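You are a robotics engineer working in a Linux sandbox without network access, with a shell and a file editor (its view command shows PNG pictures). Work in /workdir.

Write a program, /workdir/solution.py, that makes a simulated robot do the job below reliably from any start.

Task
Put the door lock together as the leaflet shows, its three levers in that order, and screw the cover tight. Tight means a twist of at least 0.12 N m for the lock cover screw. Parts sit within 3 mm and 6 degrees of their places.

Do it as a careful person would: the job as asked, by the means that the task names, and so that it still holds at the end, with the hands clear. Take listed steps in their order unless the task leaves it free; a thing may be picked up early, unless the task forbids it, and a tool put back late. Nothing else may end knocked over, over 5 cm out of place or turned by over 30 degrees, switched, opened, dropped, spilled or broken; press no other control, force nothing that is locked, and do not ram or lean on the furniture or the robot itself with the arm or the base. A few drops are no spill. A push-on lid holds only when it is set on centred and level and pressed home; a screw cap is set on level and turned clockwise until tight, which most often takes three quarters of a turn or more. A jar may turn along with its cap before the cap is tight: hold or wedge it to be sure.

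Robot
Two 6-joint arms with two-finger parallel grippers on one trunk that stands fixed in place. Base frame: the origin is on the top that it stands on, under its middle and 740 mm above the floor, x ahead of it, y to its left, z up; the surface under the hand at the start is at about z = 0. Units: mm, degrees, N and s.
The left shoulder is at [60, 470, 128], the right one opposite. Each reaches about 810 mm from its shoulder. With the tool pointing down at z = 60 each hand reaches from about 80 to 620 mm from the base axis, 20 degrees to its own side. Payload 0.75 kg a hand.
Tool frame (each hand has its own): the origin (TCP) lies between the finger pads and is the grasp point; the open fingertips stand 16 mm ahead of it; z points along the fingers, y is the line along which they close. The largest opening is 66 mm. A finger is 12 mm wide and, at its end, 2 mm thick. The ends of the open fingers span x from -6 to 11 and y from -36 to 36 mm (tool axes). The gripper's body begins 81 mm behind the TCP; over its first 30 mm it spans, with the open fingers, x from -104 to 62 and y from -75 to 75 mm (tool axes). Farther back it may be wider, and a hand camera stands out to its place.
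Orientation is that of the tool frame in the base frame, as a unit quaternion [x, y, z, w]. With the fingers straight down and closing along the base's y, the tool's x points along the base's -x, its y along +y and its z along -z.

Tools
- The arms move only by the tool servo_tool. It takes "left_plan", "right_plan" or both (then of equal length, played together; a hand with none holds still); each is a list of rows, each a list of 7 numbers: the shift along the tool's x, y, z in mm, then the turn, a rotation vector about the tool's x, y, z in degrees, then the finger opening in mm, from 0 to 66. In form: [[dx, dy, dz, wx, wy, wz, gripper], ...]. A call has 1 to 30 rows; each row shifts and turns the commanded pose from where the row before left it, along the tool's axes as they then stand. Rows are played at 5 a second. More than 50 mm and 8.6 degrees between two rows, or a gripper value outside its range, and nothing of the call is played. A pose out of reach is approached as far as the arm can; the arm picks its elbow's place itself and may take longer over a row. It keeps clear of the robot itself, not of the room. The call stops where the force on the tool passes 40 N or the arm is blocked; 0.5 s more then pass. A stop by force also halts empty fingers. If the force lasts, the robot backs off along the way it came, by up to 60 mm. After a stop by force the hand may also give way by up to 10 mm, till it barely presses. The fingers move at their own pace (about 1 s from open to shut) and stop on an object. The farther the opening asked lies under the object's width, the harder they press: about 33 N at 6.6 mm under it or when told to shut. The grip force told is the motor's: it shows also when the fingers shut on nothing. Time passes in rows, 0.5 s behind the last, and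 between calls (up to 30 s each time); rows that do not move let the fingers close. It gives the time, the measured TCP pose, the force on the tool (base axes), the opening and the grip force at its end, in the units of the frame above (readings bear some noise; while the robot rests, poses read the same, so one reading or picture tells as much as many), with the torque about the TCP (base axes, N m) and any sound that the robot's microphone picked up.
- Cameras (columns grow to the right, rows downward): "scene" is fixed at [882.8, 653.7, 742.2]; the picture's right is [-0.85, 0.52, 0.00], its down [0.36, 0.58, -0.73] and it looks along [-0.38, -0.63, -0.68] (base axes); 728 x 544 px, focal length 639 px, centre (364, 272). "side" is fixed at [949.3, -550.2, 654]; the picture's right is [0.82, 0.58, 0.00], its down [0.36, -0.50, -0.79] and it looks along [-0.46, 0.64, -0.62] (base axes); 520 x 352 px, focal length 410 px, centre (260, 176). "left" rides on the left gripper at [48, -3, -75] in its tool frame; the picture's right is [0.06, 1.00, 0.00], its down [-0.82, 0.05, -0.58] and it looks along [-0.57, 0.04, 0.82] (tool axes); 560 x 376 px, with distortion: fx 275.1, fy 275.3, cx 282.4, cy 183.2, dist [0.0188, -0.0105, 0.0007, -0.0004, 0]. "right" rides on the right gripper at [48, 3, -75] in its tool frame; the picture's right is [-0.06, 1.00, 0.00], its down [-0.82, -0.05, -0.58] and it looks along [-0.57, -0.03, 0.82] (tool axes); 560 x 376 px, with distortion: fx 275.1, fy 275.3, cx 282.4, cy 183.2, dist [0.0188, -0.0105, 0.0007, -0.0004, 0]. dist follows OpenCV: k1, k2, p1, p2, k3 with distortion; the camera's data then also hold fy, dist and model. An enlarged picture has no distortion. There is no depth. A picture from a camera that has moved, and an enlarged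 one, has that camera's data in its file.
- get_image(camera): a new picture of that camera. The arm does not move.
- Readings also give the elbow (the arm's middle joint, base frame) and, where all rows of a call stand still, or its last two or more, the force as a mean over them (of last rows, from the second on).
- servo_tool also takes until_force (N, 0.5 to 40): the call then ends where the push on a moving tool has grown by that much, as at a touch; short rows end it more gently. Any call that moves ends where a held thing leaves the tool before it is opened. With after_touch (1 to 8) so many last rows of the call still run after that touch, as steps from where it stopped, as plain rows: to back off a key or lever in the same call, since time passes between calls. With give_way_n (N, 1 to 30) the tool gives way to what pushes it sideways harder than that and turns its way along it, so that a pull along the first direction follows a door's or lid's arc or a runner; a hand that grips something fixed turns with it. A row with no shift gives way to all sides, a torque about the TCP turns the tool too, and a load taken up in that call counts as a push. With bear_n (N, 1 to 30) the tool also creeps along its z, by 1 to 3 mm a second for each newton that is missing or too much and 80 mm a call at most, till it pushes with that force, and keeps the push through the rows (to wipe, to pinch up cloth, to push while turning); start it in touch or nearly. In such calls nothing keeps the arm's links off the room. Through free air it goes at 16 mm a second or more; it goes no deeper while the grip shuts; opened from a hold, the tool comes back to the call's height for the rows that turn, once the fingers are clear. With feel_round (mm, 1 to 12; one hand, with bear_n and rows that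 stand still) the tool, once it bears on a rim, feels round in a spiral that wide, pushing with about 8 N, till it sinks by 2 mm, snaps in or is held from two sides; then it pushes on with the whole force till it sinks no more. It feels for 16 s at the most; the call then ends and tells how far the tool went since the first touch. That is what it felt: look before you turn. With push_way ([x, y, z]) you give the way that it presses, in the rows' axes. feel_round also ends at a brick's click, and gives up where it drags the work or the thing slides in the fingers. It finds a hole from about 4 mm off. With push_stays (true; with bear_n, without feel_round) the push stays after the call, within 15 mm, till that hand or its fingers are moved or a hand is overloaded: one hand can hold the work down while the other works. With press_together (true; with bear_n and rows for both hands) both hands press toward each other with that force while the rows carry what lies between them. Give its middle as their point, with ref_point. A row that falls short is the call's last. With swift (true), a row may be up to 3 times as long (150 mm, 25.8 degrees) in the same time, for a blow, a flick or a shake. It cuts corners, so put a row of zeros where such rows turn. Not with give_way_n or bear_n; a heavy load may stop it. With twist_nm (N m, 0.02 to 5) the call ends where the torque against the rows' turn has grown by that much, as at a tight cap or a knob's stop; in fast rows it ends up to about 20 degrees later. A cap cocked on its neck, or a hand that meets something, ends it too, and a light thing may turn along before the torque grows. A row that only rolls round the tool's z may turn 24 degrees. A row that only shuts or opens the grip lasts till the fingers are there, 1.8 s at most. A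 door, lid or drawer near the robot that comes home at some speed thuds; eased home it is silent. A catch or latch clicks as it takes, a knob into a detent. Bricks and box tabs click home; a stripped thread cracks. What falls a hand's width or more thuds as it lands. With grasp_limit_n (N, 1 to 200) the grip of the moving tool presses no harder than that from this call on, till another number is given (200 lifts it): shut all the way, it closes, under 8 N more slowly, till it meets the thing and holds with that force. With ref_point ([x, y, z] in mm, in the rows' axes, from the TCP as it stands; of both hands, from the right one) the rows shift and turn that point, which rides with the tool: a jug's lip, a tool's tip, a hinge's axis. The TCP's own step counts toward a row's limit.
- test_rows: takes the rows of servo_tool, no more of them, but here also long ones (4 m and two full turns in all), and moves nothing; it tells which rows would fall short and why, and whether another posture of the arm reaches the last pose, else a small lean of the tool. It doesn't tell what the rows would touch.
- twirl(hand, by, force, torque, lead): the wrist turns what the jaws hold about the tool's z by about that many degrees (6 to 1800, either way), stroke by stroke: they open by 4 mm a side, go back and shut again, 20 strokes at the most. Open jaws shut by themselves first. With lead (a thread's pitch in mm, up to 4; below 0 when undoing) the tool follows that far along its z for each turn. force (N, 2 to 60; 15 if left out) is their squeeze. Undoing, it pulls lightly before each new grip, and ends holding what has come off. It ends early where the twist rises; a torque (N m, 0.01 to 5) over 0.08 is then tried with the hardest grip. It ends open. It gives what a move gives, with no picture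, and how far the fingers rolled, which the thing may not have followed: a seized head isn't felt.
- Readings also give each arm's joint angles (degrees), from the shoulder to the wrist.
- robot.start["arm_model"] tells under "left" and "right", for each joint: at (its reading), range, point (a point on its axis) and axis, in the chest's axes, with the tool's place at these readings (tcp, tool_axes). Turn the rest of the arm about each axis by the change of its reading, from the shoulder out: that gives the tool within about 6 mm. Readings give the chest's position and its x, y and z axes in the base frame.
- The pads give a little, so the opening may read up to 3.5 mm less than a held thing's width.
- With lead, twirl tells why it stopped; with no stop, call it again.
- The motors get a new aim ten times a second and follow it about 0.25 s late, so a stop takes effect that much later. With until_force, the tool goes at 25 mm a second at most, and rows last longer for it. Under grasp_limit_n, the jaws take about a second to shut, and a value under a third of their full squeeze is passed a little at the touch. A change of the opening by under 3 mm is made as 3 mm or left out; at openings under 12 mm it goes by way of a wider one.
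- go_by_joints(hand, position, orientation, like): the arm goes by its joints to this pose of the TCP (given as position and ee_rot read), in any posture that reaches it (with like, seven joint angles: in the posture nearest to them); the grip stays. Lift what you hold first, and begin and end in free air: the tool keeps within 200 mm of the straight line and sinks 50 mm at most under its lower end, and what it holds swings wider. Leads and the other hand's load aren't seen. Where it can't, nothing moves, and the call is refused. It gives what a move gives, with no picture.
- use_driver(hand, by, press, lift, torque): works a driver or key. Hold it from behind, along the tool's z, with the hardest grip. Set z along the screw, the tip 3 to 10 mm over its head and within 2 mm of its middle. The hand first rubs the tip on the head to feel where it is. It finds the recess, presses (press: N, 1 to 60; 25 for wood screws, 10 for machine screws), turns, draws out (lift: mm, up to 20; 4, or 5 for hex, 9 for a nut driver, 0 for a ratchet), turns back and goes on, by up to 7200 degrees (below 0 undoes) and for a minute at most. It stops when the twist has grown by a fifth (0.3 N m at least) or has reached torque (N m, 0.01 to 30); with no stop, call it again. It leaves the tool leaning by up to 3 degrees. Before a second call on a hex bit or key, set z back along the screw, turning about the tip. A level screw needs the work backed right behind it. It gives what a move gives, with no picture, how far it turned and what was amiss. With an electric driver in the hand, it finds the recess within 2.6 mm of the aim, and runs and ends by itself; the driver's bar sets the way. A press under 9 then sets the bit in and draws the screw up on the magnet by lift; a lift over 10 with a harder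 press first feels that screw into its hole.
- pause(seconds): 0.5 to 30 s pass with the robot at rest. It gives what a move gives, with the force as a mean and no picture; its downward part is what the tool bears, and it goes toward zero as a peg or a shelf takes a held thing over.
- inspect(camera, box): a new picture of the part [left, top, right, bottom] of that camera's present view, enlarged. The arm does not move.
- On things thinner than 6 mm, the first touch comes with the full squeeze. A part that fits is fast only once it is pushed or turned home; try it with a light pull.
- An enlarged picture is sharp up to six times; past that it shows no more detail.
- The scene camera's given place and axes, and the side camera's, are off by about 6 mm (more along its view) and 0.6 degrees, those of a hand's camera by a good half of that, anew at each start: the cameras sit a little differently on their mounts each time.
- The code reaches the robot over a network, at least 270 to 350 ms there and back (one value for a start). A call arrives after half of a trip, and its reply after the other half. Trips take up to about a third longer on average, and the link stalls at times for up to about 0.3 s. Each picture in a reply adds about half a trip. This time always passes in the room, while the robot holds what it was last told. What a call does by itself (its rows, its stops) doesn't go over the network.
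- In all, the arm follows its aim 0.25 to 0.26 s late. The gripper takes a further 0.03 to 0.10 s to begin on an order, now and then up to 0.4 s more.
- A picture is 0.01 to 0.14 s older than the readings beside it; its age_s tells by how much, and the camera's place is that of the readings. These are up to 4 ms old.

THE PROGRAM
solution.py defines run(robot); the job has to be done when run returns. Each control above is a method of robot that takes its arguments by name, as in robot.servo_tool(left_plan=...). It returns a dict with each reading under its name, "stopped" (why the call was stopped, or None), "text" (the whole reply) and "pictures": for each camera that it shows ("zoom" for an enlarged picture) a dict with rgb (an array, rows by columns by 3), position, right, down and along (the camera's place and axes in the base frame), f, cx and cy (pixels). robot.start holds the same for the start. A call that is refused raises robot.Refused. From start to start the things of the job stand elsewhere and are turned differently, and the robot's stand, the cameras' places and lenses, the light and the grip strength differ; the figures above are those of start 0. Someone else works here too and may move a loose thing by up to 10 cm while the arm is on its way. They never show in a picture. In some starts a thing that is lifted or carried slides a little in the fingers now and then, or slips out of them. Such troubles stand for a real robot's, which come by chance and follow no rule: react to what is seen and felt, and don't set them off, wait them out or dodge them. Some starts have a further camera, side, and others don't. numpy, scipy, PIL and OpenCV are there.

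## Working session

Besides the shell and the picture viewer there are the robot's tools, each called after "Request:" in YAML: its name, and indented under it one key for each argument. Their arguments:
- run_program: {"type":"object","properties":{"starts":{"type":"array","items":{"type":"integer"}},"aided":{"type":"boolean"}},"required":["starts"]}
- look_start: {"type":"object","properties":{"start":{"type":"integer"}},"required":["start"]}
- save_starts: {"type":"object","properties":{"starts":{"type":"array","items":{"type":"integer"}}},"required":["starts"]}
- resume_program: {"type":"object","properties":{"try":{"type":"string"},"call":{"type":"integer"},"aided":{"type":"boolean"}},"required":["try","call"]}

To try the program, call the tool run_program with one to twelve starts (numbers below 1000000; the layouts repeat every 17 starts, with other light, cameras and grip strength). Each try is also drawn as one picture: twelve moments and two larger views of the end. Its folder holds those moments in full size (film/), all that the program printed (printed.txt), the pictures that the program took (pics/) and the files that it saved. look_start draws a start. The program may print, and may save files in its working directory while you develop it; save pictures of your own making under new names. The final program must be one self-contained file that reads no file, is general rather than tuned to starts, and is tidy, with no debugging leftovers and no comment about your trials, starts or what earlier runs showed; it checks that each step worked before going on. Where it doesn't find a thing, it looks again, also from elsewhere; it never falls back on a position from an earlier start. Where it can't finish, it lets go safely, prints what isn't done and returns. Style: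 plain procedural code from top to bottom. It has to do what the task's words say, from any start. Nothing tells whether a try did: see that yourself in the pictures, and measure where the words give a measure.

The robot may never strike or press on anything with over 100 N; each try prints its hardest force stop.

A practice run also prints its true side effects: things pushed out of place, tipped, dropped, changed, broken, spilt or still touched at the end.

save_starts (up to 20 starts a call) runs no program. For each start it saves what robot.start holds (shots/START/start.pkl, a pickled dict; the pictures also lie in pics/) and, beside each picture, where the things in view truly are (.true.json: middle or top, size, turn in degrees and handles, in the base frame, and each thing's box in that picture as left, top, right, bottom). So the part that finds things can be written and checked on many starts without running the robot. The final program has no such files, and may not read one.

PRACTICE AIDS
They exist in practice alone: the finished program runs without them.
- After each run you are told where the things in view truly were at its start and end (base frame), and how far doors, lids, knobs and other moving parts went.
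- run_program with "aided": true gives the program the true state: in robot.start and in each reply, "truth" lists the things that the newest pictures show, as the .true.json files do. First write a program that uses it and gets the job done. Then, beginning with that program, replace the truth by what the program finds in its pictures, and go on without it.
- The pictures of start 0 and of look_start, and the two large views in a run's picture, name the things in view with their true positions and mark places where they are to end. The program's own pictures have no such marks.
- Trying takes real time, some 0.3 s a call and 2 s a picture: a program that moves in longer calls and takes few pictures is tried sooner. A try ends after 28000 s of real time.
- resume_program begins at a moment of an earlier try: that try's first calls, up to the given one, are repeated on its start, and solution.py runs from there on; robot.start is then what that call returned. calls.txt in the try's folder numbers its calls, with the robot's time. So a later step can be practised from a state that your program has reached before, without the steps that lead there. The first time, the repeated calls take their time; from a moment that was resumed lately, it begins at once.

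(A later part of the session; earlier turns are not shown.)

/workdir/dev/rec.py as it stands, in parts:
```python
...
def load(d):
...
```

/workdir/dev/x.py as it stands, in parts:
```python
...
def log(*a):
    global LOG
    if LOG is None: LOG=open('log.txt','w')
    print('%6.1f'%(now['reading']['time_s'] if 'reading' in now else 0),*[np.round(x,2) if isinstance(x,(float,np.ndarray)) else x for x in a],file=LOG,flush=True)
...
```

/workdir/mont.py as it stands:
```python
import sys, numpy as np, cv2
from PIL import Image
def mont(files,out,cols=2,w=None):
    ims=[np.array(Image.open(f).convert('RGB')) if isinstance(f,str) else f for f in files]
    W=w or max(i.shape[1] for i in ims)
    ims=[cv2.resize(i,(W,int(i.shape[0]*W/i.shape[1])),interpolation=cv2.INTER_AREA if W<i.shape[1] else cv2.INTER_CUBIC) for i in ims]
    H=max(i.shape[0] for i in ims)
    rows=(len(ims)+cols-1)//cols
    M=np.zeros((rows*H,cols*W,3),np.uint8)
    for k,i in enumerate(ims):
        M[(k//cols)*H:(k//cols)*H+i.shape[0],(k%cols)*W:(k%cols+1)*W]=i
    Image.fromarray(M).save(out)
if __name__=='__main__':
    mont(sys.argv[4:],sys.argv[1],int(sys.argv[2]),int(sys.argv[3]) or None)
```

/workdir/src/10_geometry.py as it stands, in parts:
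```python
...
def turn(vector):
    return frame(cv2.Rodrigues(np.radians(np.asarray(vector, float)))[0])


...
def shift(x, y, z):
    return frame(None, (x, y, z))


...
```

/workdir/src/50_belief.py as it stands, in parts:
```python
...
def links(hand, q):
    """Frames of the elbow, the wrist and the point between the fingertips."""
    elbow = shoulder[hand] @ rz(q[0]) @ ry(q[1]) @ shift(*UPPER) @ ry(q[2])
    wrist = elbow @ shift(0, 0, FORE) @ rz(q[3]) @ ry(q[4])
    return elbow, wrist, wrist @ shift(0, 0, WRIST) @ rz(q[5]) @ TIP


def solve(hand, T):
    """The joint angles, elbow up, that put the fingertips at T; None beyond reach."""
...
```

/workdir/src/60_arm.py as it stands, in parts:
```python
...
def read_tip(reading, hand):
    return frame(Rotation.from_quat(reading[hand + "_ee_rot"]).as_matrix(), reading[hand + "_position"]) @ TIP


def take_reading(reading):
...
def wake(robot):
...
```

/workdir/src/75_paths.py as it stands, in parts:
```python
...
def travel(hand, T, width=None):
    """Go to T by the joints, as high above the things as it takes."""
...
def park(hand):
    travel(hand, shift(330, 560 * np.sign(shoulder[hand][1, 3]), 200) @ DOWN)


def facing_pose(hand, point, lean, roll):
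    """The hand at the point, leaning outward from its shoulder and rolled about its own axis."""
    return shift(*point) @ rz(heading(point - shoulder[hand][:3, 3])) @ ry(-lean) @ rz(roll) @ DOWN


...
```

```bash
cd /workdir; cat > dev/an4.py <<'E'
import sys; sys.path.insert(0,'/workdir/dev')
from load import *
L=rec.load(sys.argv[1]); hand=sys.argv[2]
for h,s in zip(HANDS,(1,-1)): shoulder[h]=shift(60,470*s,128)
C=read_tip(L[0][2],hand)@inv(TIP); last=None; lq=None
for n,k,r,t in L[1:]:
    if n!='servo_tool' or hand+'_plan' not in k: continue
    for row in k[hand+'_plan']: C=C@shift(*row[:3])@turn(row[3:6])
    c=solve(hand,C@TIP); q=solve(hand,read_tip(r,hand))
    if last is not None and t and t['name']=='settle': print(len(k[hand+'_plan']),'dcmd',c-last,'dq',q-lq,'c-q-sag',c-q-sag(q))
    last,lq=c,q
E
python dev/an4.py runs/007_start0 right; python dev/an4.py runs/007_start3 left
```

```text
14 dcmd [ 49.27  33.4  -53.16   1.28  12.57  17.71] dq [ 49.82  32.38 -52.41   0.5   12.31  17.74] c-q-sag [ 0.12  1.6  -0.18 -0.37  0.25  0.52]
9 dcmd [ 15.63  23.87 -14.09   0.69 -26.99  67.68] dq [ 15.72  22.79 -13.67   0.11 -26.8   68.25] c-q-sag [-0.02  1.68  0.87  0.17 -0.61  0.02]
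3 dcmd [-0.03  4.62 -8.94  0.3   8.08 -1.33] dq [-0.02  4.73 -9.09  0.46  7.86 -1.18] c-q-sag [-0.03  1.62  1.    0.   -0.41 -0.13]
2 dcmd [-0.01  0.07 -0.07 -0.4   0.13 -0.02] dq [ 0.02 -0.08  0.17 -0.18 -0.16  0.15] c-q-sag [-0.06  1.77  0.76 -0.21 -0.12 -0.3 ]
2 dcmd [-0.03  0.15 -0.24  0.01  0.29 -0.17] dq [ 0.01  0.1  -0.21 -0.05  0.16 -0.34] c-q-sag [-0.1   1.81  0.73 -0.16  0.01 -0.14]
2 dcmd [-0.16  0.05 -0.04  0.39  0.13  0.5 ] dq [-0.01  0.02 -0.02  0.   -0.   -0.01] c-q-sag [-0.25  1.84  0.71  0.23  0.14  0.37]
3 dcmd [-0.1  -5.62  9.63  0.48 -8.16  0.43] dq [-0.17 -4.15  9.29  0.84 -8.04  0.26] c-q-sag [-0.18  0.32  1.07 -0.14  0.04  0.55]
2 dcmd [ 0.4  -0.37 -0.03 -0.38  0.33  0.15] dq [-0.04 -0.06 -0.   -0.22  0.52  0.2 ] c-q-sag [ 0.26  0.02  1.04 -0.3  -0.15  0.49]
2 dcmd [ 0.11 -0.31 -0.02 -0.12 -0.43 -0.5 ] dq [ 0.12 -0.52  0.09 -0.3  -0.36  0.17] c-q-sag [ 0.24  0.22  0.94 -0.11 -0.21 -0.18]
2 dcmd [-0.02  1.23 -0.56  0.4  -0.09 -0.22] dq [ 0.01  0.03 -0.18  0.04 -0.12 -0.16] c-q-sag [ 0.21  1.41  0.56  0.25 -0.19 -0.24]
2 dcmd [-0.39 -2.41  3.96  0.27 -2.66  1.63] dq [-0.02 -1.19  3.04  0.55 -2.59  0.99] c-q-sag [-0.16  0.17  1.49 -0.03 -0.25  0.39]
2 dcmd [-0.02 -0.03  0.48 -0.4  -0.06  0.13] dq [ 0.   -0.04  0.21 -0.28  0.08 -0.01] c-q-sag [-0.19  0.18  1.76 -0.16 -0.39  0.53]
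2 dcmd [-0.02  0.    0.27  0.01 -0.14  0.14] dq [-0.03 -0.16  0.79  0.01 -0.36 -0.02] c-q-sag [-0.18  0.33  1.23 -0.16 -0.16  0.69]
2 dcmd [ 0.01  1.22 -0.55  0.01  0.29  0.15] dq [ 0.   -0.   -0.01 -0.05  0.2   0.66] c-q-sag [-0.17  1.55  0.7  -0.1  -0.07  0.19]
2 dcmd [-0.41  1.98 -4.87  1.25  4.47 -2.73] dq [-0.4   1.56 -4.32  1.01  4.18 -2.3 ] c-q-sag [-0.18  2.    0.15  0.14  0.22 -0.25]
2 dcmd [ 0.01  0.49 -0.65 -0.4   0.35 -0.41] dq [-0.08  0.6  -1.02  0.07  0.62 -0.64] c-q-sag [-0.1   1.89  0.52 -0.33 -0.06 -0.02]
2 dcmd [ 0.39 -1.23  0.57 -0.17 -0.3   0.5 ] dq [ 0.01 -0.01  0.03 -0.16 -0.36  0.1 ] c-q-sag [ 0.28  0.68  1.07 -0.34  0.    0.38]
2 dcmd [ 0.07 -0.09  0.33 -0.02  0.32  0.13] dq [ 0.18  0.11  0.28 -0.36  0.75  0.18] c-q-sag [ 0.18  0.47  1.11  0.   -0.44  0.32]
3 dcmd [ 0.89 -4.32  7.7  -1.72 -4.23  1.78] dq [ 0.74 -4.27  7.76 -1.4  -4.56  1.6 ] c-q-sag [ 0.33  0.35  1.05 -0.31 -0.11  0.5 ]
2 dcmd [ 0.05 -0.18  0.06  0.01  0.32  0.11] dq [ 0.01 -0.27  0.25  0.01 -0.23  0.  ] c-q-sag [ 0.37  0.45  0.86 -0.31  0.44  0.62]
2 dcmd [ 0.04  1.22 -0.55  0.01  0.46  0.1 ] dq [ 0.13  0.11 -0.26 -0.19  1.09  0.32] c-q-sag [ 0.28  1.56  0.57 -0.11 -0.2   0.4 ]
2 dcmd [-0.4  -0.02  0.61  0.38 -0.62 -0.49] dq [ 0.   -0.01  0.05  0.13 -0.33 -0.05] c-q-sag [-0.12  1.55  1.13  0.14 -0.49 -0.04]
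4 dcmd [-2.2   3.31 -5.9   3.34 -0.35 -3.21] dq [-2.19  3.12 -5.33  3.63 -0.44 -3.19] c-q-sag [-0.13  1.81  0.58 -0.15 -0.38 -0.06]
2 dcmd [-0.01  0.31 -0.08 -0.4   0.32 -0.  ] dq [-0.    0.33 -0.09 -0.47 -0.08  0.14] c-q-sag [-0.14  1.79  0.59 -0.08  0.02 -0.21]
2 dcmd [-0.01 -0.02  0.01  0.4   0.27 -0.15] dq [ 0.02  0.08 -0.17 -0.03  0.37 -0.01] c-q-sag [-0.17  1.69  0.76  0.36 -0.09 -0.35]
2 dcmd [-0.03 -1.21  0.56  0.27 -0.3  -0.14] dq [ 0.03 -0.02 -0.11  0.42 -0.07  0.11] c-q-sag [-0.23  0.51  1.43  0.21 -0.32 -0.59]
3 dcmd [ 2.3  -3.24  5.72 -6.16 -2.92  5.57] dq [ 1.91 -2.98  5.75 -5.42 -3.16  4.32] c-q-sag [ 0.16  0.2   1.39 -0.54 -0.08  0.65]
2 dcmd [ 0.01 -0.34  0.04 -0.59  0.33  0.78] dq [ 0.   -0.19 -0.02 -0.66  0.96  0.87] c-q-sag [ 0.17  0.04  1.45 -0.46 -0.72  0.56]
2 dcmd [ 0.01 -0.16  0.06  0.4  -0.76 -0.5 ] dq [ 0.05 -0.22  0.06 -0.17 -0.86  0.24] c-q-sag [ 0.12  0.11  1.46  0.11 -0.61 -0.19]
2 dcmd [-0.4   1.24  0.01  0.24  0.31 -0.34] dq [-0.06 -0.06  0.05  0.4   0.11 -0.22] c-q-sag [-0.21  1.41  1.41 -0.05 -0.41 -0.31]
2 dcmd [-0.57  3.09 -6.17  2.75  4.21 -2.25] dq [-0.68  2.71 -5.34  2.69  3.82 -2.19] c-q-sag [-0.1   1.83  0.59  0.   -0.02 -0.37]
2 dcmd [ 0.4   0.48 -0.39 -0.39  0.44 -0.03] dq [ 0.01  0.58 -0.58 -0.06  0.69 -0.12] c-q-sag [ 0.29  1.74  0.77 -0.32 -0.28 -0.28]
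2 dcmd [ 0.12 -1.23  0.57 -0.03 -0.3   0.5 ] dq [-0.    0.02  0.39 -0.08 -0.64 -0.05] c-q-sag [ 0.41  0.49  0.95 -0.28  0.05  0.27]
2 dcmd [ 0.12 -0.1  -0.6   0.41  0.39  0.14] dq [ 0.21 -0.03 -0.22  0.19  0.52  0.06] c-q-sag [ 0.32  0.42  0.57 -0.07 -0.08  0.34]
24 dcmd [-66.75 -49.93  47.95  -1.92  27.48 -17.8 ] dq [-67.47 -50.58  48.07  -0.63  26.99 -18.41] c-q-sag [ 1.03 -0.23  0.28 -1.35  0.25  0.96]
14 dcmd [-22.07   8.35  12.57  -1.04 -45.14  67.97] dq [-22.24   6.97  11.78  -0.2  -44.72  67.62] c-q-sag [ 0.02  1.49  1.69  0.   -0.58  0.53]
3 dcmd [ 2.07 -1.62  1.41 -4.08 -0.77  1.95] dq [ 1.93 -0.45  1.93 -4.27 -1.36  2.2 ] c-q-sag [0.16 0.31 1.16 0.19 0.02 0.29]
2 dcmd [ 0.03  1.23 -0.56  0.41  0.5  -0.5 ] dq [ 0.04  0.05 -0.33  0.46  1.   -0.33] c-q-sag [ 0.16  1.48  0.93  0.15 -0.49  0.11]
2 dcmd [-0.01 -0.02 -0.1  -0.41 -0.48  0.51] dq [-0.02 -0.03  0.04 -0.56 -0.62  0.64] c-q-sag [ 0.17  1.5   0.79  0.31 -0.34 -0.02]
2 dcmd [ 0.01  0.01 -0.14  0.4   0.32 -0.57] dq [ 0.02  0.   -0.   -0.01  0.    0.02] c-q-sag [ 0.16  1.51  0.65  0.72 -0.03 -0.61]
3 dcmd [-2.2   0.43 -0.92  4.61  1.19 -3.07] dq [-1.75  0.21 -0.45  4.76  0.88 -3.04] c-q-sag [-0.29  1.74  0.17  0.57  0.28 -0.65]
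2 dcmd [-0.06  0.21 -0.47 -0.4   0.28 -0.05] dq [ 0.01  0.02 -0.15 -0.13  0.06 -0.46] c-q-sag [-0.36  1.93 -0.15  0.3   0.49 -0.24]
2 dcmd [-0.07  0.19 -0.32  0.39  0.22  0.51] dq [-0.03  0.37 -0.81  0.26  0.55  0.41] c-q-sag [-0.4   1.77  0.33  0.44  0.16 -0.14]
2 dcmd [-0.05 -1.23  0.57 -0.39 -0.32 -0.01] dq [-0.05 -0.01 -0.19 -0.33 -0.28  0.08] c-q-sag [-0.41  0.55  1.1   0.37  0.13 -0.22]
2 dcmd [-0.48  1.66  0.31  0.72  0.74  0.65] dq [-0.51  0.45  0.13  0.56  0.62  0.49] c-q-sag [-0.38  1.76  1.27  0.53  0.24 -0.07]
2 dcmd [ 0.01 -0.01  0.11 -0.4  -0.32  0.05] dq [-0.09  0.21 -0.02  0.   -0.06 -0.14] c-q-sag [-0.28  1.54  1.4   0.13 -0.02  0.13]
2 dcmd [ 0.38 -1.21  0.07 -0.05 -0.07  0.19] dq [-0.   -0.13  0.33 -0.   -0.31  0.25] c-q-sag [0.11 0.46 1.13 0.09 0.22 0.07]
2 dcmd [ 0.11 -0.08 -0.61 -0.06  0.32 -0.5 ] dq [ 0.04  0.08 -0.5  -0.17  1.11 -0.03] c-q-sag [ 0.18  0.3   1.02  0.19 -0.57 -0.39]
2 dcmd [ 0.74 -0.11 -0.64 -1.62 -0.5  -0.72] dq [ 0.83  0.04 -0.36 -1.66 -0.79 -0.77] c-q-sag [ 0.09  0.17  0.75  0.24 -0.27 -0.35]
2 dcmd [-0.4  -0.12  0.01  0.39  0.32  0.5 ] dq [ 0.03 -0.09  0.15  0.15 -0.24  0.23] c-q-sag [-0.34  0.13  0.61  0.47  0.3  -0.08]
2 dcmd [-0.11 -0.04 -0.14 -0.03  0.55 -0.5 ] dq [-0.2  -0.09 -0.16  0.52  0.9  -0.43] c-q-sag [-0.25  0.18  0.63 -0.08 -0.06 -0.14]
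2 dcmd [ 0.4   1.22  0.06 -0.53 -0.39  0.5 ] dq [ 0.01  0.07 -0.22 -0.9  -0.31  0.13] c-q-sag [ 0.13  1.33  0.91  0.29 -0.14  0.23]
3 dcmd [-2.28 -2.39  3.04  1.23 -2.37 -2.06] dq [-1.76 -1.26  2.43  0.95 -2.08 -1.41] c-q-sag [-0.39  0.18  1.53  0.57 -0.42 -0.42]
2 dcmd [-0.12  1.24  0.37  0.31 -0.36 -0.17] dq [-0.16  0.07  0.57  0.82 -0.61 -0.5 ] c-q-sag [-0.35  1.35  1.33  0.05 -0.17 -0.09]
2 dcmd [ 0.4  -0.03 -0.59 -0.5   0.32  0.5 ] dq [-0.05 -0.07  0.16 -0.46 -0.01  0.14] c-q-sag [0.1  1.39 0.58 0.01 0.16 0.27]
2 dcmd [ 0.08  0.04 -0.38 -0.05  0.29  0.19] dq [ 0.01  0.02 -0.4  -0.11  0.64  0.54] c-q-sag [ 0.17  1.41  0.6   0.07 -0.19 -0.07]
4 dcmd [ 1.73  3.86 -7.27  1.77  5.53  1.42] dq [ 1.75  3.56 -7.09  1.74  5.31  1.13] c-q-sag [0.15 1.77 0.43 0.1  0.02 0.23]
2 dcmd [-0.01  0.4  -0.26 -0.4  -0.33 -0.5 ] dq [ 0.05  0.75 -0.93 -0.48  0.26  0.21] c-q-sag [ 0.09  1.44  1.1   0.18 -0.57 -0.49]
2 dcmd [-0.39 -1.24  0.65  0.39 -0.29 -0.25] dq [ 0.02 -0.04  0.14 -0.03 -0.61 -0.09] c-q-sag [-0.33  0.25  1.61  0.61 -0.25 -0.65]
2 dcmd [-0.09 -0.27  0.51  0.14  0.33 -0.16] dq [-0.05 -0.04  0.27  0.22  0.6  -0.16] c-q-sag [-0.36  0.02  1.84  0.53 -0.52 -0.65]
3 dcmd [-1.31 -3.26  6.06  0.71 -6.58  1.  ] dq [-1.3  -3.42  6.47  0.79 -6.87  0.69] c-q-sag [-0.36  0.13  1.46  0.45 -0.21 -0.35]
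2 dcmd [ 0.01  1.23 -0.56 -0.41  0.29 -0.49] dq [ 0.04 -0.02  0.02 -0.18  0.06 -0.46] c-q-sag [-0.39  1.39  0.87  0.23  0.02 -0.38]
2 dcmd [-0.03  0.06 -0.23  0.4   0.18  0.5 ] dq [-0.05 -0.02  0.06  0.44  0.22 -0.07] c-q-sag [-0.37  1.46  0.58  0.18 -0.02  0.19]
2 dcmd [ 0.02  0.07 -0.29 -0.41 -0.32  0.38] dq [-0.05  0.11 -0.32 -0.58  0.18  0.83] c-q-sag [-0.31  1.43  0.61  0.35 -0.52 -0.26]
2 dcmd [ 1.74  0.58 -1.27 -2.28  2.46  1.06] dq [ 1.39  0.24 -1.22 -2.51  2.11  1.01] c-q-sag [ 0.04  1.76  0.55  0.57 -0.18 -0.21]
2 dcmd [ 0.04  0.31 -0.03  0.4   0.02 -0.5 ] dq [-0.04  0.3  -0.05  0.78  0.02 -0.38] c-q-sag [ 0.12  1.78  0.58  0.2  -0.18 -0.33]
2 dcmd [ 0.07  0.02  0.02 -0.42  0.   -0.03] dq [ 0.02  0.05  0.03 -0.28 -0.32 -0.09] c-q-sag [ 0.17  1.75  0.57  0.06  0.15 -0.27]
2 dcmd [ 0.05 -1.23 -0.04 -0.14  0.35  0.5 ] dq [ 0.04  0.01 -0.05 -0.28  0.59  0.21] c-q-sag [ 0.19  0.51  0.58  0.19 -0.09  0.02]
22 dcmd [ 61.14 -45.42  39.06   2.08  31.1   16.6 ] dq [ 61.82 -45.43  38.8    1.09  30.36  17.25] c-q-sag [-0.49 -0.68  0.69  1.18  0.49 -0.63]
```

```bash
cd /workdir; cat > dev/an5.py <<'E'
import sys; sys.path.insert(0,'/workdir/dev')
from load import *
L=rec.load(sys.argv[1]); hand=sys.argv[2]
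for h,s in zip(HANDS,(1,-1)): shoulder[h]=shift(60,470*s,128)
C=read_tip(L[0][2],hand)@inv(TIP); last=None; lq=None; D=[]
for n,k,r,t in L[1:]:
    if n!='servo_tool' or hand+'_plan' not in k: continue
    for row in k[hand+'_plan']: C=C@shift(*row[:3])@turn(row[3:6])
    c=solve(hand,C@TIP); q=solve(hand,read_tip(r,hand)); j=np.delete(r[hand + "_joint angles"], 2) * ((-1, 1, 1, -1, 1, -1) if hand == "left" else 1)
    g=gap(links(hand,j)[2]@inv(TIP),read_tip(r,hand)@inv(TIP)); D.append(np.r_[q-j,g])
    if last is not None and t and t['name']=='settle': print('dcmd',c-last,'dj',j-lq,'q-j',q-j,g)
    last,lq=c,j
print(np.mean(D,0),np.std(D,0)); print(r['text'])
E
python dev/an5.py runs/007_start0 right
```

```text
dcmd [ 49.27  33.4  -53.16   1.28  12.57  17.71] dj [ 49.9  32.4 -52.4   0.5  12.2  17.8] q-j [-0.03 -0.13  0.12 -0.05 -0.04  0.13] [-0.17 -0.59  0.43 -0.   -0.06 -0.17]
dcmd [ 15.63  23.87 -14.09   0.69 -26.99  67.68] dj [ 15.7  22.8 -13.7   0.3 -26.7  68.1] q-j [-0.02 -0.08  0.1  -0.09 -0.07  0.16] [ 0.27 -0.42  0.21  0.01 -0.04 -0.16]
dcmd [-0.03  4.62 -8.94  0.3   8.08 -1.33] dj [ 0.   4.7 -9.1  0.3  7.8 -0.9] q-j [-0.04 -0.04  0.11  0.07 -0.01 -0.12] [-0.08 -0.35 -0.2  -0.02  0.05  0.07]
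dcmd [-0.01  0.07 -0.07 -0.4   0.13 -0.02] dj [ 0.   0.1  0.  -0.1  0.   0. ] q-j [-0.02 -0.22  0.28 -0.01 -0.17  0.03] [-0.01 -0.43  0.79  0.09 -0.07 -0.06]
dcmd [-0.03  0.15 -0.24  0.01  0.29 -0.17] dj [ 0.   0.  -0.1  0.   0.  -0.4] q-j [-0.01 -0.12  0.17 -0.06 -0.01  0.09] [-0.13 -0.57  0.14 -0.05  0.02 -0.09]
dcmd [-0.16  0.05 -0.04  0.39  0.13  0.5 ] dj [0. 0. 0. 0. 0. 0.] q-j [-0.02 -0.1   0.15 -0.05 -0.01  0.08] [-0.03 -0.57  0.04 -0.05  0.02 -0.09]
dcmd [-0.1  -5.62  9.63  0.48 -8.16  0.43] dj [-0.2 -4.1  9.3  0.9 -8.   0.2] q-j [ 0.02 -0.15  0.14 -0.11 -0.05  0.15] [-0.11 -0.35  0.68  0.   -0.07 -0.11]
dcmd [ 0.4  -0.37 -0.03 -0.38  0.33  0.15] dj [ 0.  -0.1  0.  -0.3  0.5  0.4] q-j [-0.02 -0.11  0.14 -0.03 -0.03 -0.05] [ 0.   -0.51  0.28 -0.03 -0.04  0.03]
dcmd [ 0.11 -0.31 -0.02 -0.12 -0.43 -0.5 ] dj [ 0.1 -0.5  0.  -0.3 -0.2  0. ] q-j [ 0.   -0.13  0.23 -0.04 -0.2   0.12] [-0.06 -0.22  0.11  0.08 -0.05 -0.12]
dcmd [-0.02  1.23 -0.56  0.4  -0.09 -0.22] dj [ 0.   0.  -0.1  0.  -0.2  0. ] q-j [ 0.01 -0.1   0.16  0.01 -0.11 -0.04] [-0.23 -0.06  0.15  0.04 -0.04  0.04]
dcmd [-0.39 -2.41  3.96  0.27 -2.66  1.63] dj [ 0.  -1.1  3.   0.5 -2.6  0.9] q-j [-0.01 -0.19  0.19  0.06 -0.11  0.06] [-0.31 -0.21  0.85  0.13 -0.   -0.07]
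dcmd [-0.02 -0.03  0.48 -0.4  -0.06  0.13] dj [ 0.  -0.1  0.3 -0.2  0.   0. ] q-j [-0.   -0.12  0.1  -0.02 -0.03  0.04] [-0.11 -0.28  0.63  0.03 -0.03 -0.04]
dcmd [-0.02  0.    0.27  0.01 -0.14  0.14] dj [ 0.  -0.2  0.8  0.  -0.3  0. ] q-j [-0.03 -0.08  0.1  -0.01 -0.09  0.03] [ 0.25 -0.3   0.31  0.06 -0.04 -0.06]
dcmd [ 0.01  1.22 -0.55  0.01  0.29  0.15] dj [0.  0.  0.  0.  0.1 0.7] q-j [-0.03 -0.08  0.09 -0.06  0.   -0.01] [ 0.17 -0.57  0.26 -0.05 -0.04 -0.01]
dcmd [-0.41  1.98 -4.87  1.25  4.47 -2.73] dj [-0.4  1.7 -4.7  1.   4.6 -2.4] q-j [-0.03 -0.22  0.46 -0.05 -0.42  0.09] [ 0.2  -0.59 -0.14  0.12 -0.13 -0.14]
dcmd [ 0.01  0.49 -0.65 -0.4   0.35 -0.41] dj [-0.1  0.6 -0.8  0.   0.4 -0.5] q-j [-0.01 -0.22  0.24  0.02 -0.2  -0.05] [-0.09 -0.17  1.02  0.14 -0.12  0.02]
dcmd [ 0.39 -1.23  0.57 -0.17 -0.3   0.5 ] dj [ 0.   0.  -0.1 -0.1 -0.3  0. ] q-j [ 0.   -0.23  0.37 -0.03 -0.26  0.05] [-0.23 -0.41  0.37  0.08 -0.09 -0.06]
dcmd [ 0.07 -0.09  0.33 -0.02  0.32  0.13] dj [ 0.2 -0.1  0.6 -0.3  0.5  0.2] q-j [-0.02 -0.02  0.05 -0.09 -0.01  0.03] [ 0.27 -0.43 -0.09 -0.07 -0.05 -0.04]
dcmd [ 0.89 -4.32  7.7  -1.72 -4.23  1.78] dj [ 0.7 -4.2  7.7 -1.5 -4.6  1.6] q-j [ 0.02 -0.09  0.11  0.01  0.04  0.03] [-0.52 -0.26  0.17 -0.03  0.06 -0.01]
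dcmd [ 0.05 -0.18  0.06  0.01  0.32  0.11] dj [ 0.  -0.2  0.1  0.   0.   0. ] q-j [ 0.03 -0.16  0.26  0.02 -0.19  0.03] [-0.49 -0.09  0.25  0.09 -0.04 -0.01]
dcmd [ 0.04  1.22 -0.55  0.01  0.46  0.1 ] dj [ 0.1  0.   0.  -0.2  0.9  0.2] q-j [ 0.06 -0.06 -0.01  0.02  0.    0.15] [-0.49  0.45  0.62  0.1   0.03 -0.09]
dcmd [-0.4  -0.02  0.61  0.38 -0.62 -0.49] dj [ 0.   0.   0.   0.2 -0.3  0. ] q-j [ 0.06 -0.07  0.04 -0.04 -0.03  0.1 ] [-0.4   0.25  0.49  0.04 -0.04 -0.03]
dcmd [-2.2   3.31 -5.9   3.34 -0.35 -3.21] dj [-2.1  3.  -5.2  3.5 -0.6 -3. ] q-j [-0.04  0.05 -0.09  0.09  0.13 -0.09] [ 0.02 -0.12 -0.04 -0.02  0.09  0.05]
dcmd [-0.01  0.31 -0.08 -0.4   0.32 -0.  ] dj [ 0.   0.4 -0.2 -0.4  0.   0. ] q-j [-0.04 -0.02  0.02  0.02  0.05  0.06] [ 0.11 -0.4   0.02 -0.01  0.07 -0.09]
dcmd [-0.01 -0.02  0.01  0.4   0.27 -0.15] dj [ 0.   0.1 -0.3  0.   0.5  0. ] q-j [-0.02 -0.04  0.15 -0.02 -0.08  0.05] [ 0.   -0.42 -0.47 -0.03  0.03 -0.07]
dcmd [-0.03 -1.21  0.56  0.27 -0.3  -0.14] dj [ 0.   0.  -0.1  0.5 -0.1  0. ] q-j [ 0.01 -0.06  0.14 -0.1  -0.05  0.16] [-0.12 -0.42 -0.25 -0.06  0.01 -0.12]
dcmd [ 2.3  -3.24  5.72 -6.16 -2.92  5.57] dj [ 2.  -3.   5.8 -5.7 -3.2  4.6] q-j [-0.08 -0.04  0.1   0.18 -0.   -0.12] [-0.03 -0.45 -0.17  0.05  0.13  0.  ]
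dcmd [ 0.01 -0.34  0.04 -0.59  0.33  0.78] dj [ 0.  -0.2  0.  -0.6  0.9  0.9] q-j [-0.07 -0.03  0.07  0.12  0.06 -0.14] [ 0.02 -0.62 -0.21 -0.03  0.1   0.04]
dcmd [ 0.01 -0.16  0.06  0.4  -0.76 -0.5 ] dj [ 0.  -0.2  0.   0.  -0.8  0. ] q-j [-0.02 -0.06  0.14 -0.05 -0.    0.1 ] [-0.06 -0.63 -0.32 -0.06  0.04 -0.1 ]
dcmd [-0.4   1.24  0.01  0.24  0.31 -0.34] dj [ 0.   0.   0.1  0.3  0.1 -0.1] q-j [-0.09 -0.11  0.09  0.05  0.01 -0.02] [ 0.35 -0.77  0.6   0.04  0.02 -0.08]
dcmd [-0.57  3.09 -6.17  2.75  4.21 -2.25] dj [-0.8  2.7 -5.4  2.7  3.9 -2.2] q-j [ 0.03 -0.1   0.15  0.04 -0.07 -0.01] [-0.54  0.08  0.24  0.05  0.    0.03]
dcmd [ 0.4   0.48 -0.39 -0.39  0.44 -0.03] dj [ 0.   0.6 -0.7  0.   0.9 -0.2] q-j [ 0.04 -0.13  0.27 -0.02 -0.28  0.07] [-0.35  0.18 -0.04  0.1  -0.09 -0.03]
dcmd [ 0.12 -1.23  0.57 -0.03 -0.3   0.5 ] dj [ 0.   0.   0.5 -0.1 -0.8 -0.1] q-j [ 0.04 -0.11  0.16 -0.   -0.12  0.12] [-0.47  0.13  0.25  0.08 -0.   -0.07]
dcmd [ 0.12 -0.1  -0.6   0.41  0.39  0.14] dj [ 0.3  0.  -0.2  0.1  0.4  0.2] q-j [-0.05 -0.14  0.14  0.09  0.   -0.02] [-0.17 -0.5   0.58  0.06  0.06 -0.04]
dcmd [-66.75 -49.93  47.95  -1.92  27.48 -17.8 ] dj [-67.4 -50.6  48.   -0.6  27.1 -18.4] q-j [-0.11 -0.12  0.21  0.06 -0.11 -0.03] [-0.68 -0.15 -0.48  0.05 -0.04 -0.1 ]
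[-0.02 -0.1   0.13  0.01 -0.06  0.04 -0.13 -0.28  0.18  0.02 -0.01 -0.05] [0.04 0.06 0.1  0.07 0.1  0.08 0.24 0.28 0.36 0.07 0.06 0.06]
time_s: 195.0
left_position: [335.7, 558.2, 214.0]
left_ee_rot: [-0.03, 0.999, 0.001, 0.014]
left_contact_force: [0.1, -0.1, -0.7]
left_wrist_torque: [-0.02, 0.01, 0.04]
left_gripper_width: 66.0
left_grasp_force: 0.1
left_joint angles: [-18.0, -14.1, 0.0, 107.9, 0.3, 84.7, -14.6]
left_elbow: [45.0, 465.1, 433.9]
right_position: [333.7, -556.7, 215.4]
right_ee_rot: [0.016, 1.0, 0.02, 0.005]
right_contact_force: [1.8, 0.2, 0.8]
right_wrist_torque: [-0.04, -0.04, -0.06]
right_gripper_width: 66.0
right_grasp_force: 0.0
right_joint angles: [-19.1, -13.4, 0.0, 106.9, 2.3, 86.7, -17.5]
right_elbow: [49.0, -466.2, 434.0]
right joints allow a turn about the tool's z of: [190.0, -150.0]
chest position: [-0.1, 0.1, 127.9]
chest axes: [[1.0, 0.0, 0.0], [0.0, 1.0, 0.0], [0.0, 0.0, 1.0]]
```

```bash
cd /workdir; cat > solution.py <<'E'
import sys; sys.path.insert(0,'/workdir/dev')
from x import *
def jr(r,hand): return np.delete(r[hand + "_joint angles"], 2) * ((-1, 1, 1, -1, 1, -1) if hand == "left" else 1)
def run(robot):
    robot=rec.Rec(robot); wake(robot)
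    h='right'; park('left'); travel(h,facing_pose(h,np.array([450,-200,120.]),5,30))
    c=joints[h]+sag(joints[h])+slack[h]; c0=c.copy(); j0=jr(now['reading'],h)
    def go(to,n,rest=1):
        nonlocal c
        P=[links(h,q)[2] for q in np.linspace(c,to,n+1)]; c=to
        r=take_reading(robot.servo_tool(right_plan=[row(A,B,66) for A,B in zip(P,P[1:]+P[-1:]*rest)]))
        log(n,'c',c-c0,'j',jr(r,h)-j0,'c-j',c-c0-jr(r,h)+j0)
    for s in [1]*14+[-1]*28+[1]*22: go(c+s*.1*np.array([1,1.5,-1,1,1,1]),1)
    log('single q4')
    for s in [1]*8+[-1]*16+[1]*8: go(c+s*.1*np.array([0,0,0,0,1,0]),1)
    for n in (1,3,8):
        log('ramps',n)
        for s in [1,1,1,-1,-1,-1,1,-1]: go(c+s*np.array([1,2,-2,1.5,1.5,1.5]),n)
E
```

```text
(no output)
```

Request:
run_program:
  starts: [0]
  aided: true

```text
start 0: the program ran to its end; ended at 170 s after 122 calls; force stops 0; side effects: none; picture: runs/008_start0/film.png
truly, at the start (base frame, mm): rim lock case middle [482.0, 22.0, 25.0], turned -151.0 degrees; latch bolt middle [326.0, -237.0, 14.0], turned 140.0 degrees; latch spring middle [382.0, -165.0, 14.0], turned 77.0 degrees; spindle follower middle [405.0, -319.0, 17.0], turned -101.0 degrees; dead bolt middle [430.0, -220.0, 25.0], turned 90.0 degrees; brass lock lever middle [530.0, -272.0, 19.0], turned 90.0 degrees; blued lock lever middle [485.0, -272.0, 19.0], turned 90.0 degrees; copper lock lever middle [575.0, -272.0, 19.0], turned 90.0 degrees; lock cover middle [500.0, 390.0, 19.0], turned -101.0 degrees; lock cover screw middle [483.0, 269.0, 13.0], turned 119.0 degrees; lock cover screw middle [458.0, 172.0, 4.0], turned 117.0 degrees; lock leaflet middle [179.0, 97.0, 133.0], turned 91.0 degrees; short screwdriver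 middle [380.0, 346.0, 57.0], turned -78.0 degrees; lock cover board middle [461.0, 299.0, 23.0], turned 97.0 degrees; lock parts board middle [470.0, -220.0, 9.0], turned 90.0 degrees
truly, at the end (base frame, mm): rim lock case middle [482.0, 22.0, 25.0], turned -151.0 degrees; latch bolt middle [326.0, -237.0, 14.0], turned 140.0 degrees; latch spring middle [382.0, -165.0, 14.0], turned 77.0 degrees; spindle follower middle [405.0, -319.0, 17.0], turned -101.0 degrees; dead bolt middle [430.0, -220.0, 25.0], turned 90.0 degrees; brass lock lever middle [530.0, -272.0, 19.0], turned 90.0 degrees; blued lock lever middle [485.0, -272.0, 19.0], turned 90.0 degrees; copper lock lever middle [575.0, -272.0, 19.0], turned 90.0 degrees; lock cover middle [500.0, 390.0, 19.0], turned -101.0 degrees; lock cover screw middle [483.0, 269.0, 13.0], turned 119.0 degrees; lock cover screw middle [458.0, 172.0, 4.0], turned 117.0 degrees; lock parts board middle [470.0, -220.0, 9.0], turned 90.0 degrees; short screwdriver middle [380.0, 346.0, 57.0], turned -78.0 degrees; laser level middle [230.0, 870.0, 95.0], turned -90.0 degrees; lock cover board middle [461.0, 299.0, 23.0], turned 97.0 degrees; lock leaflet middle [179.0, 97.0, 133.0], turned 91.0 degrees
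```

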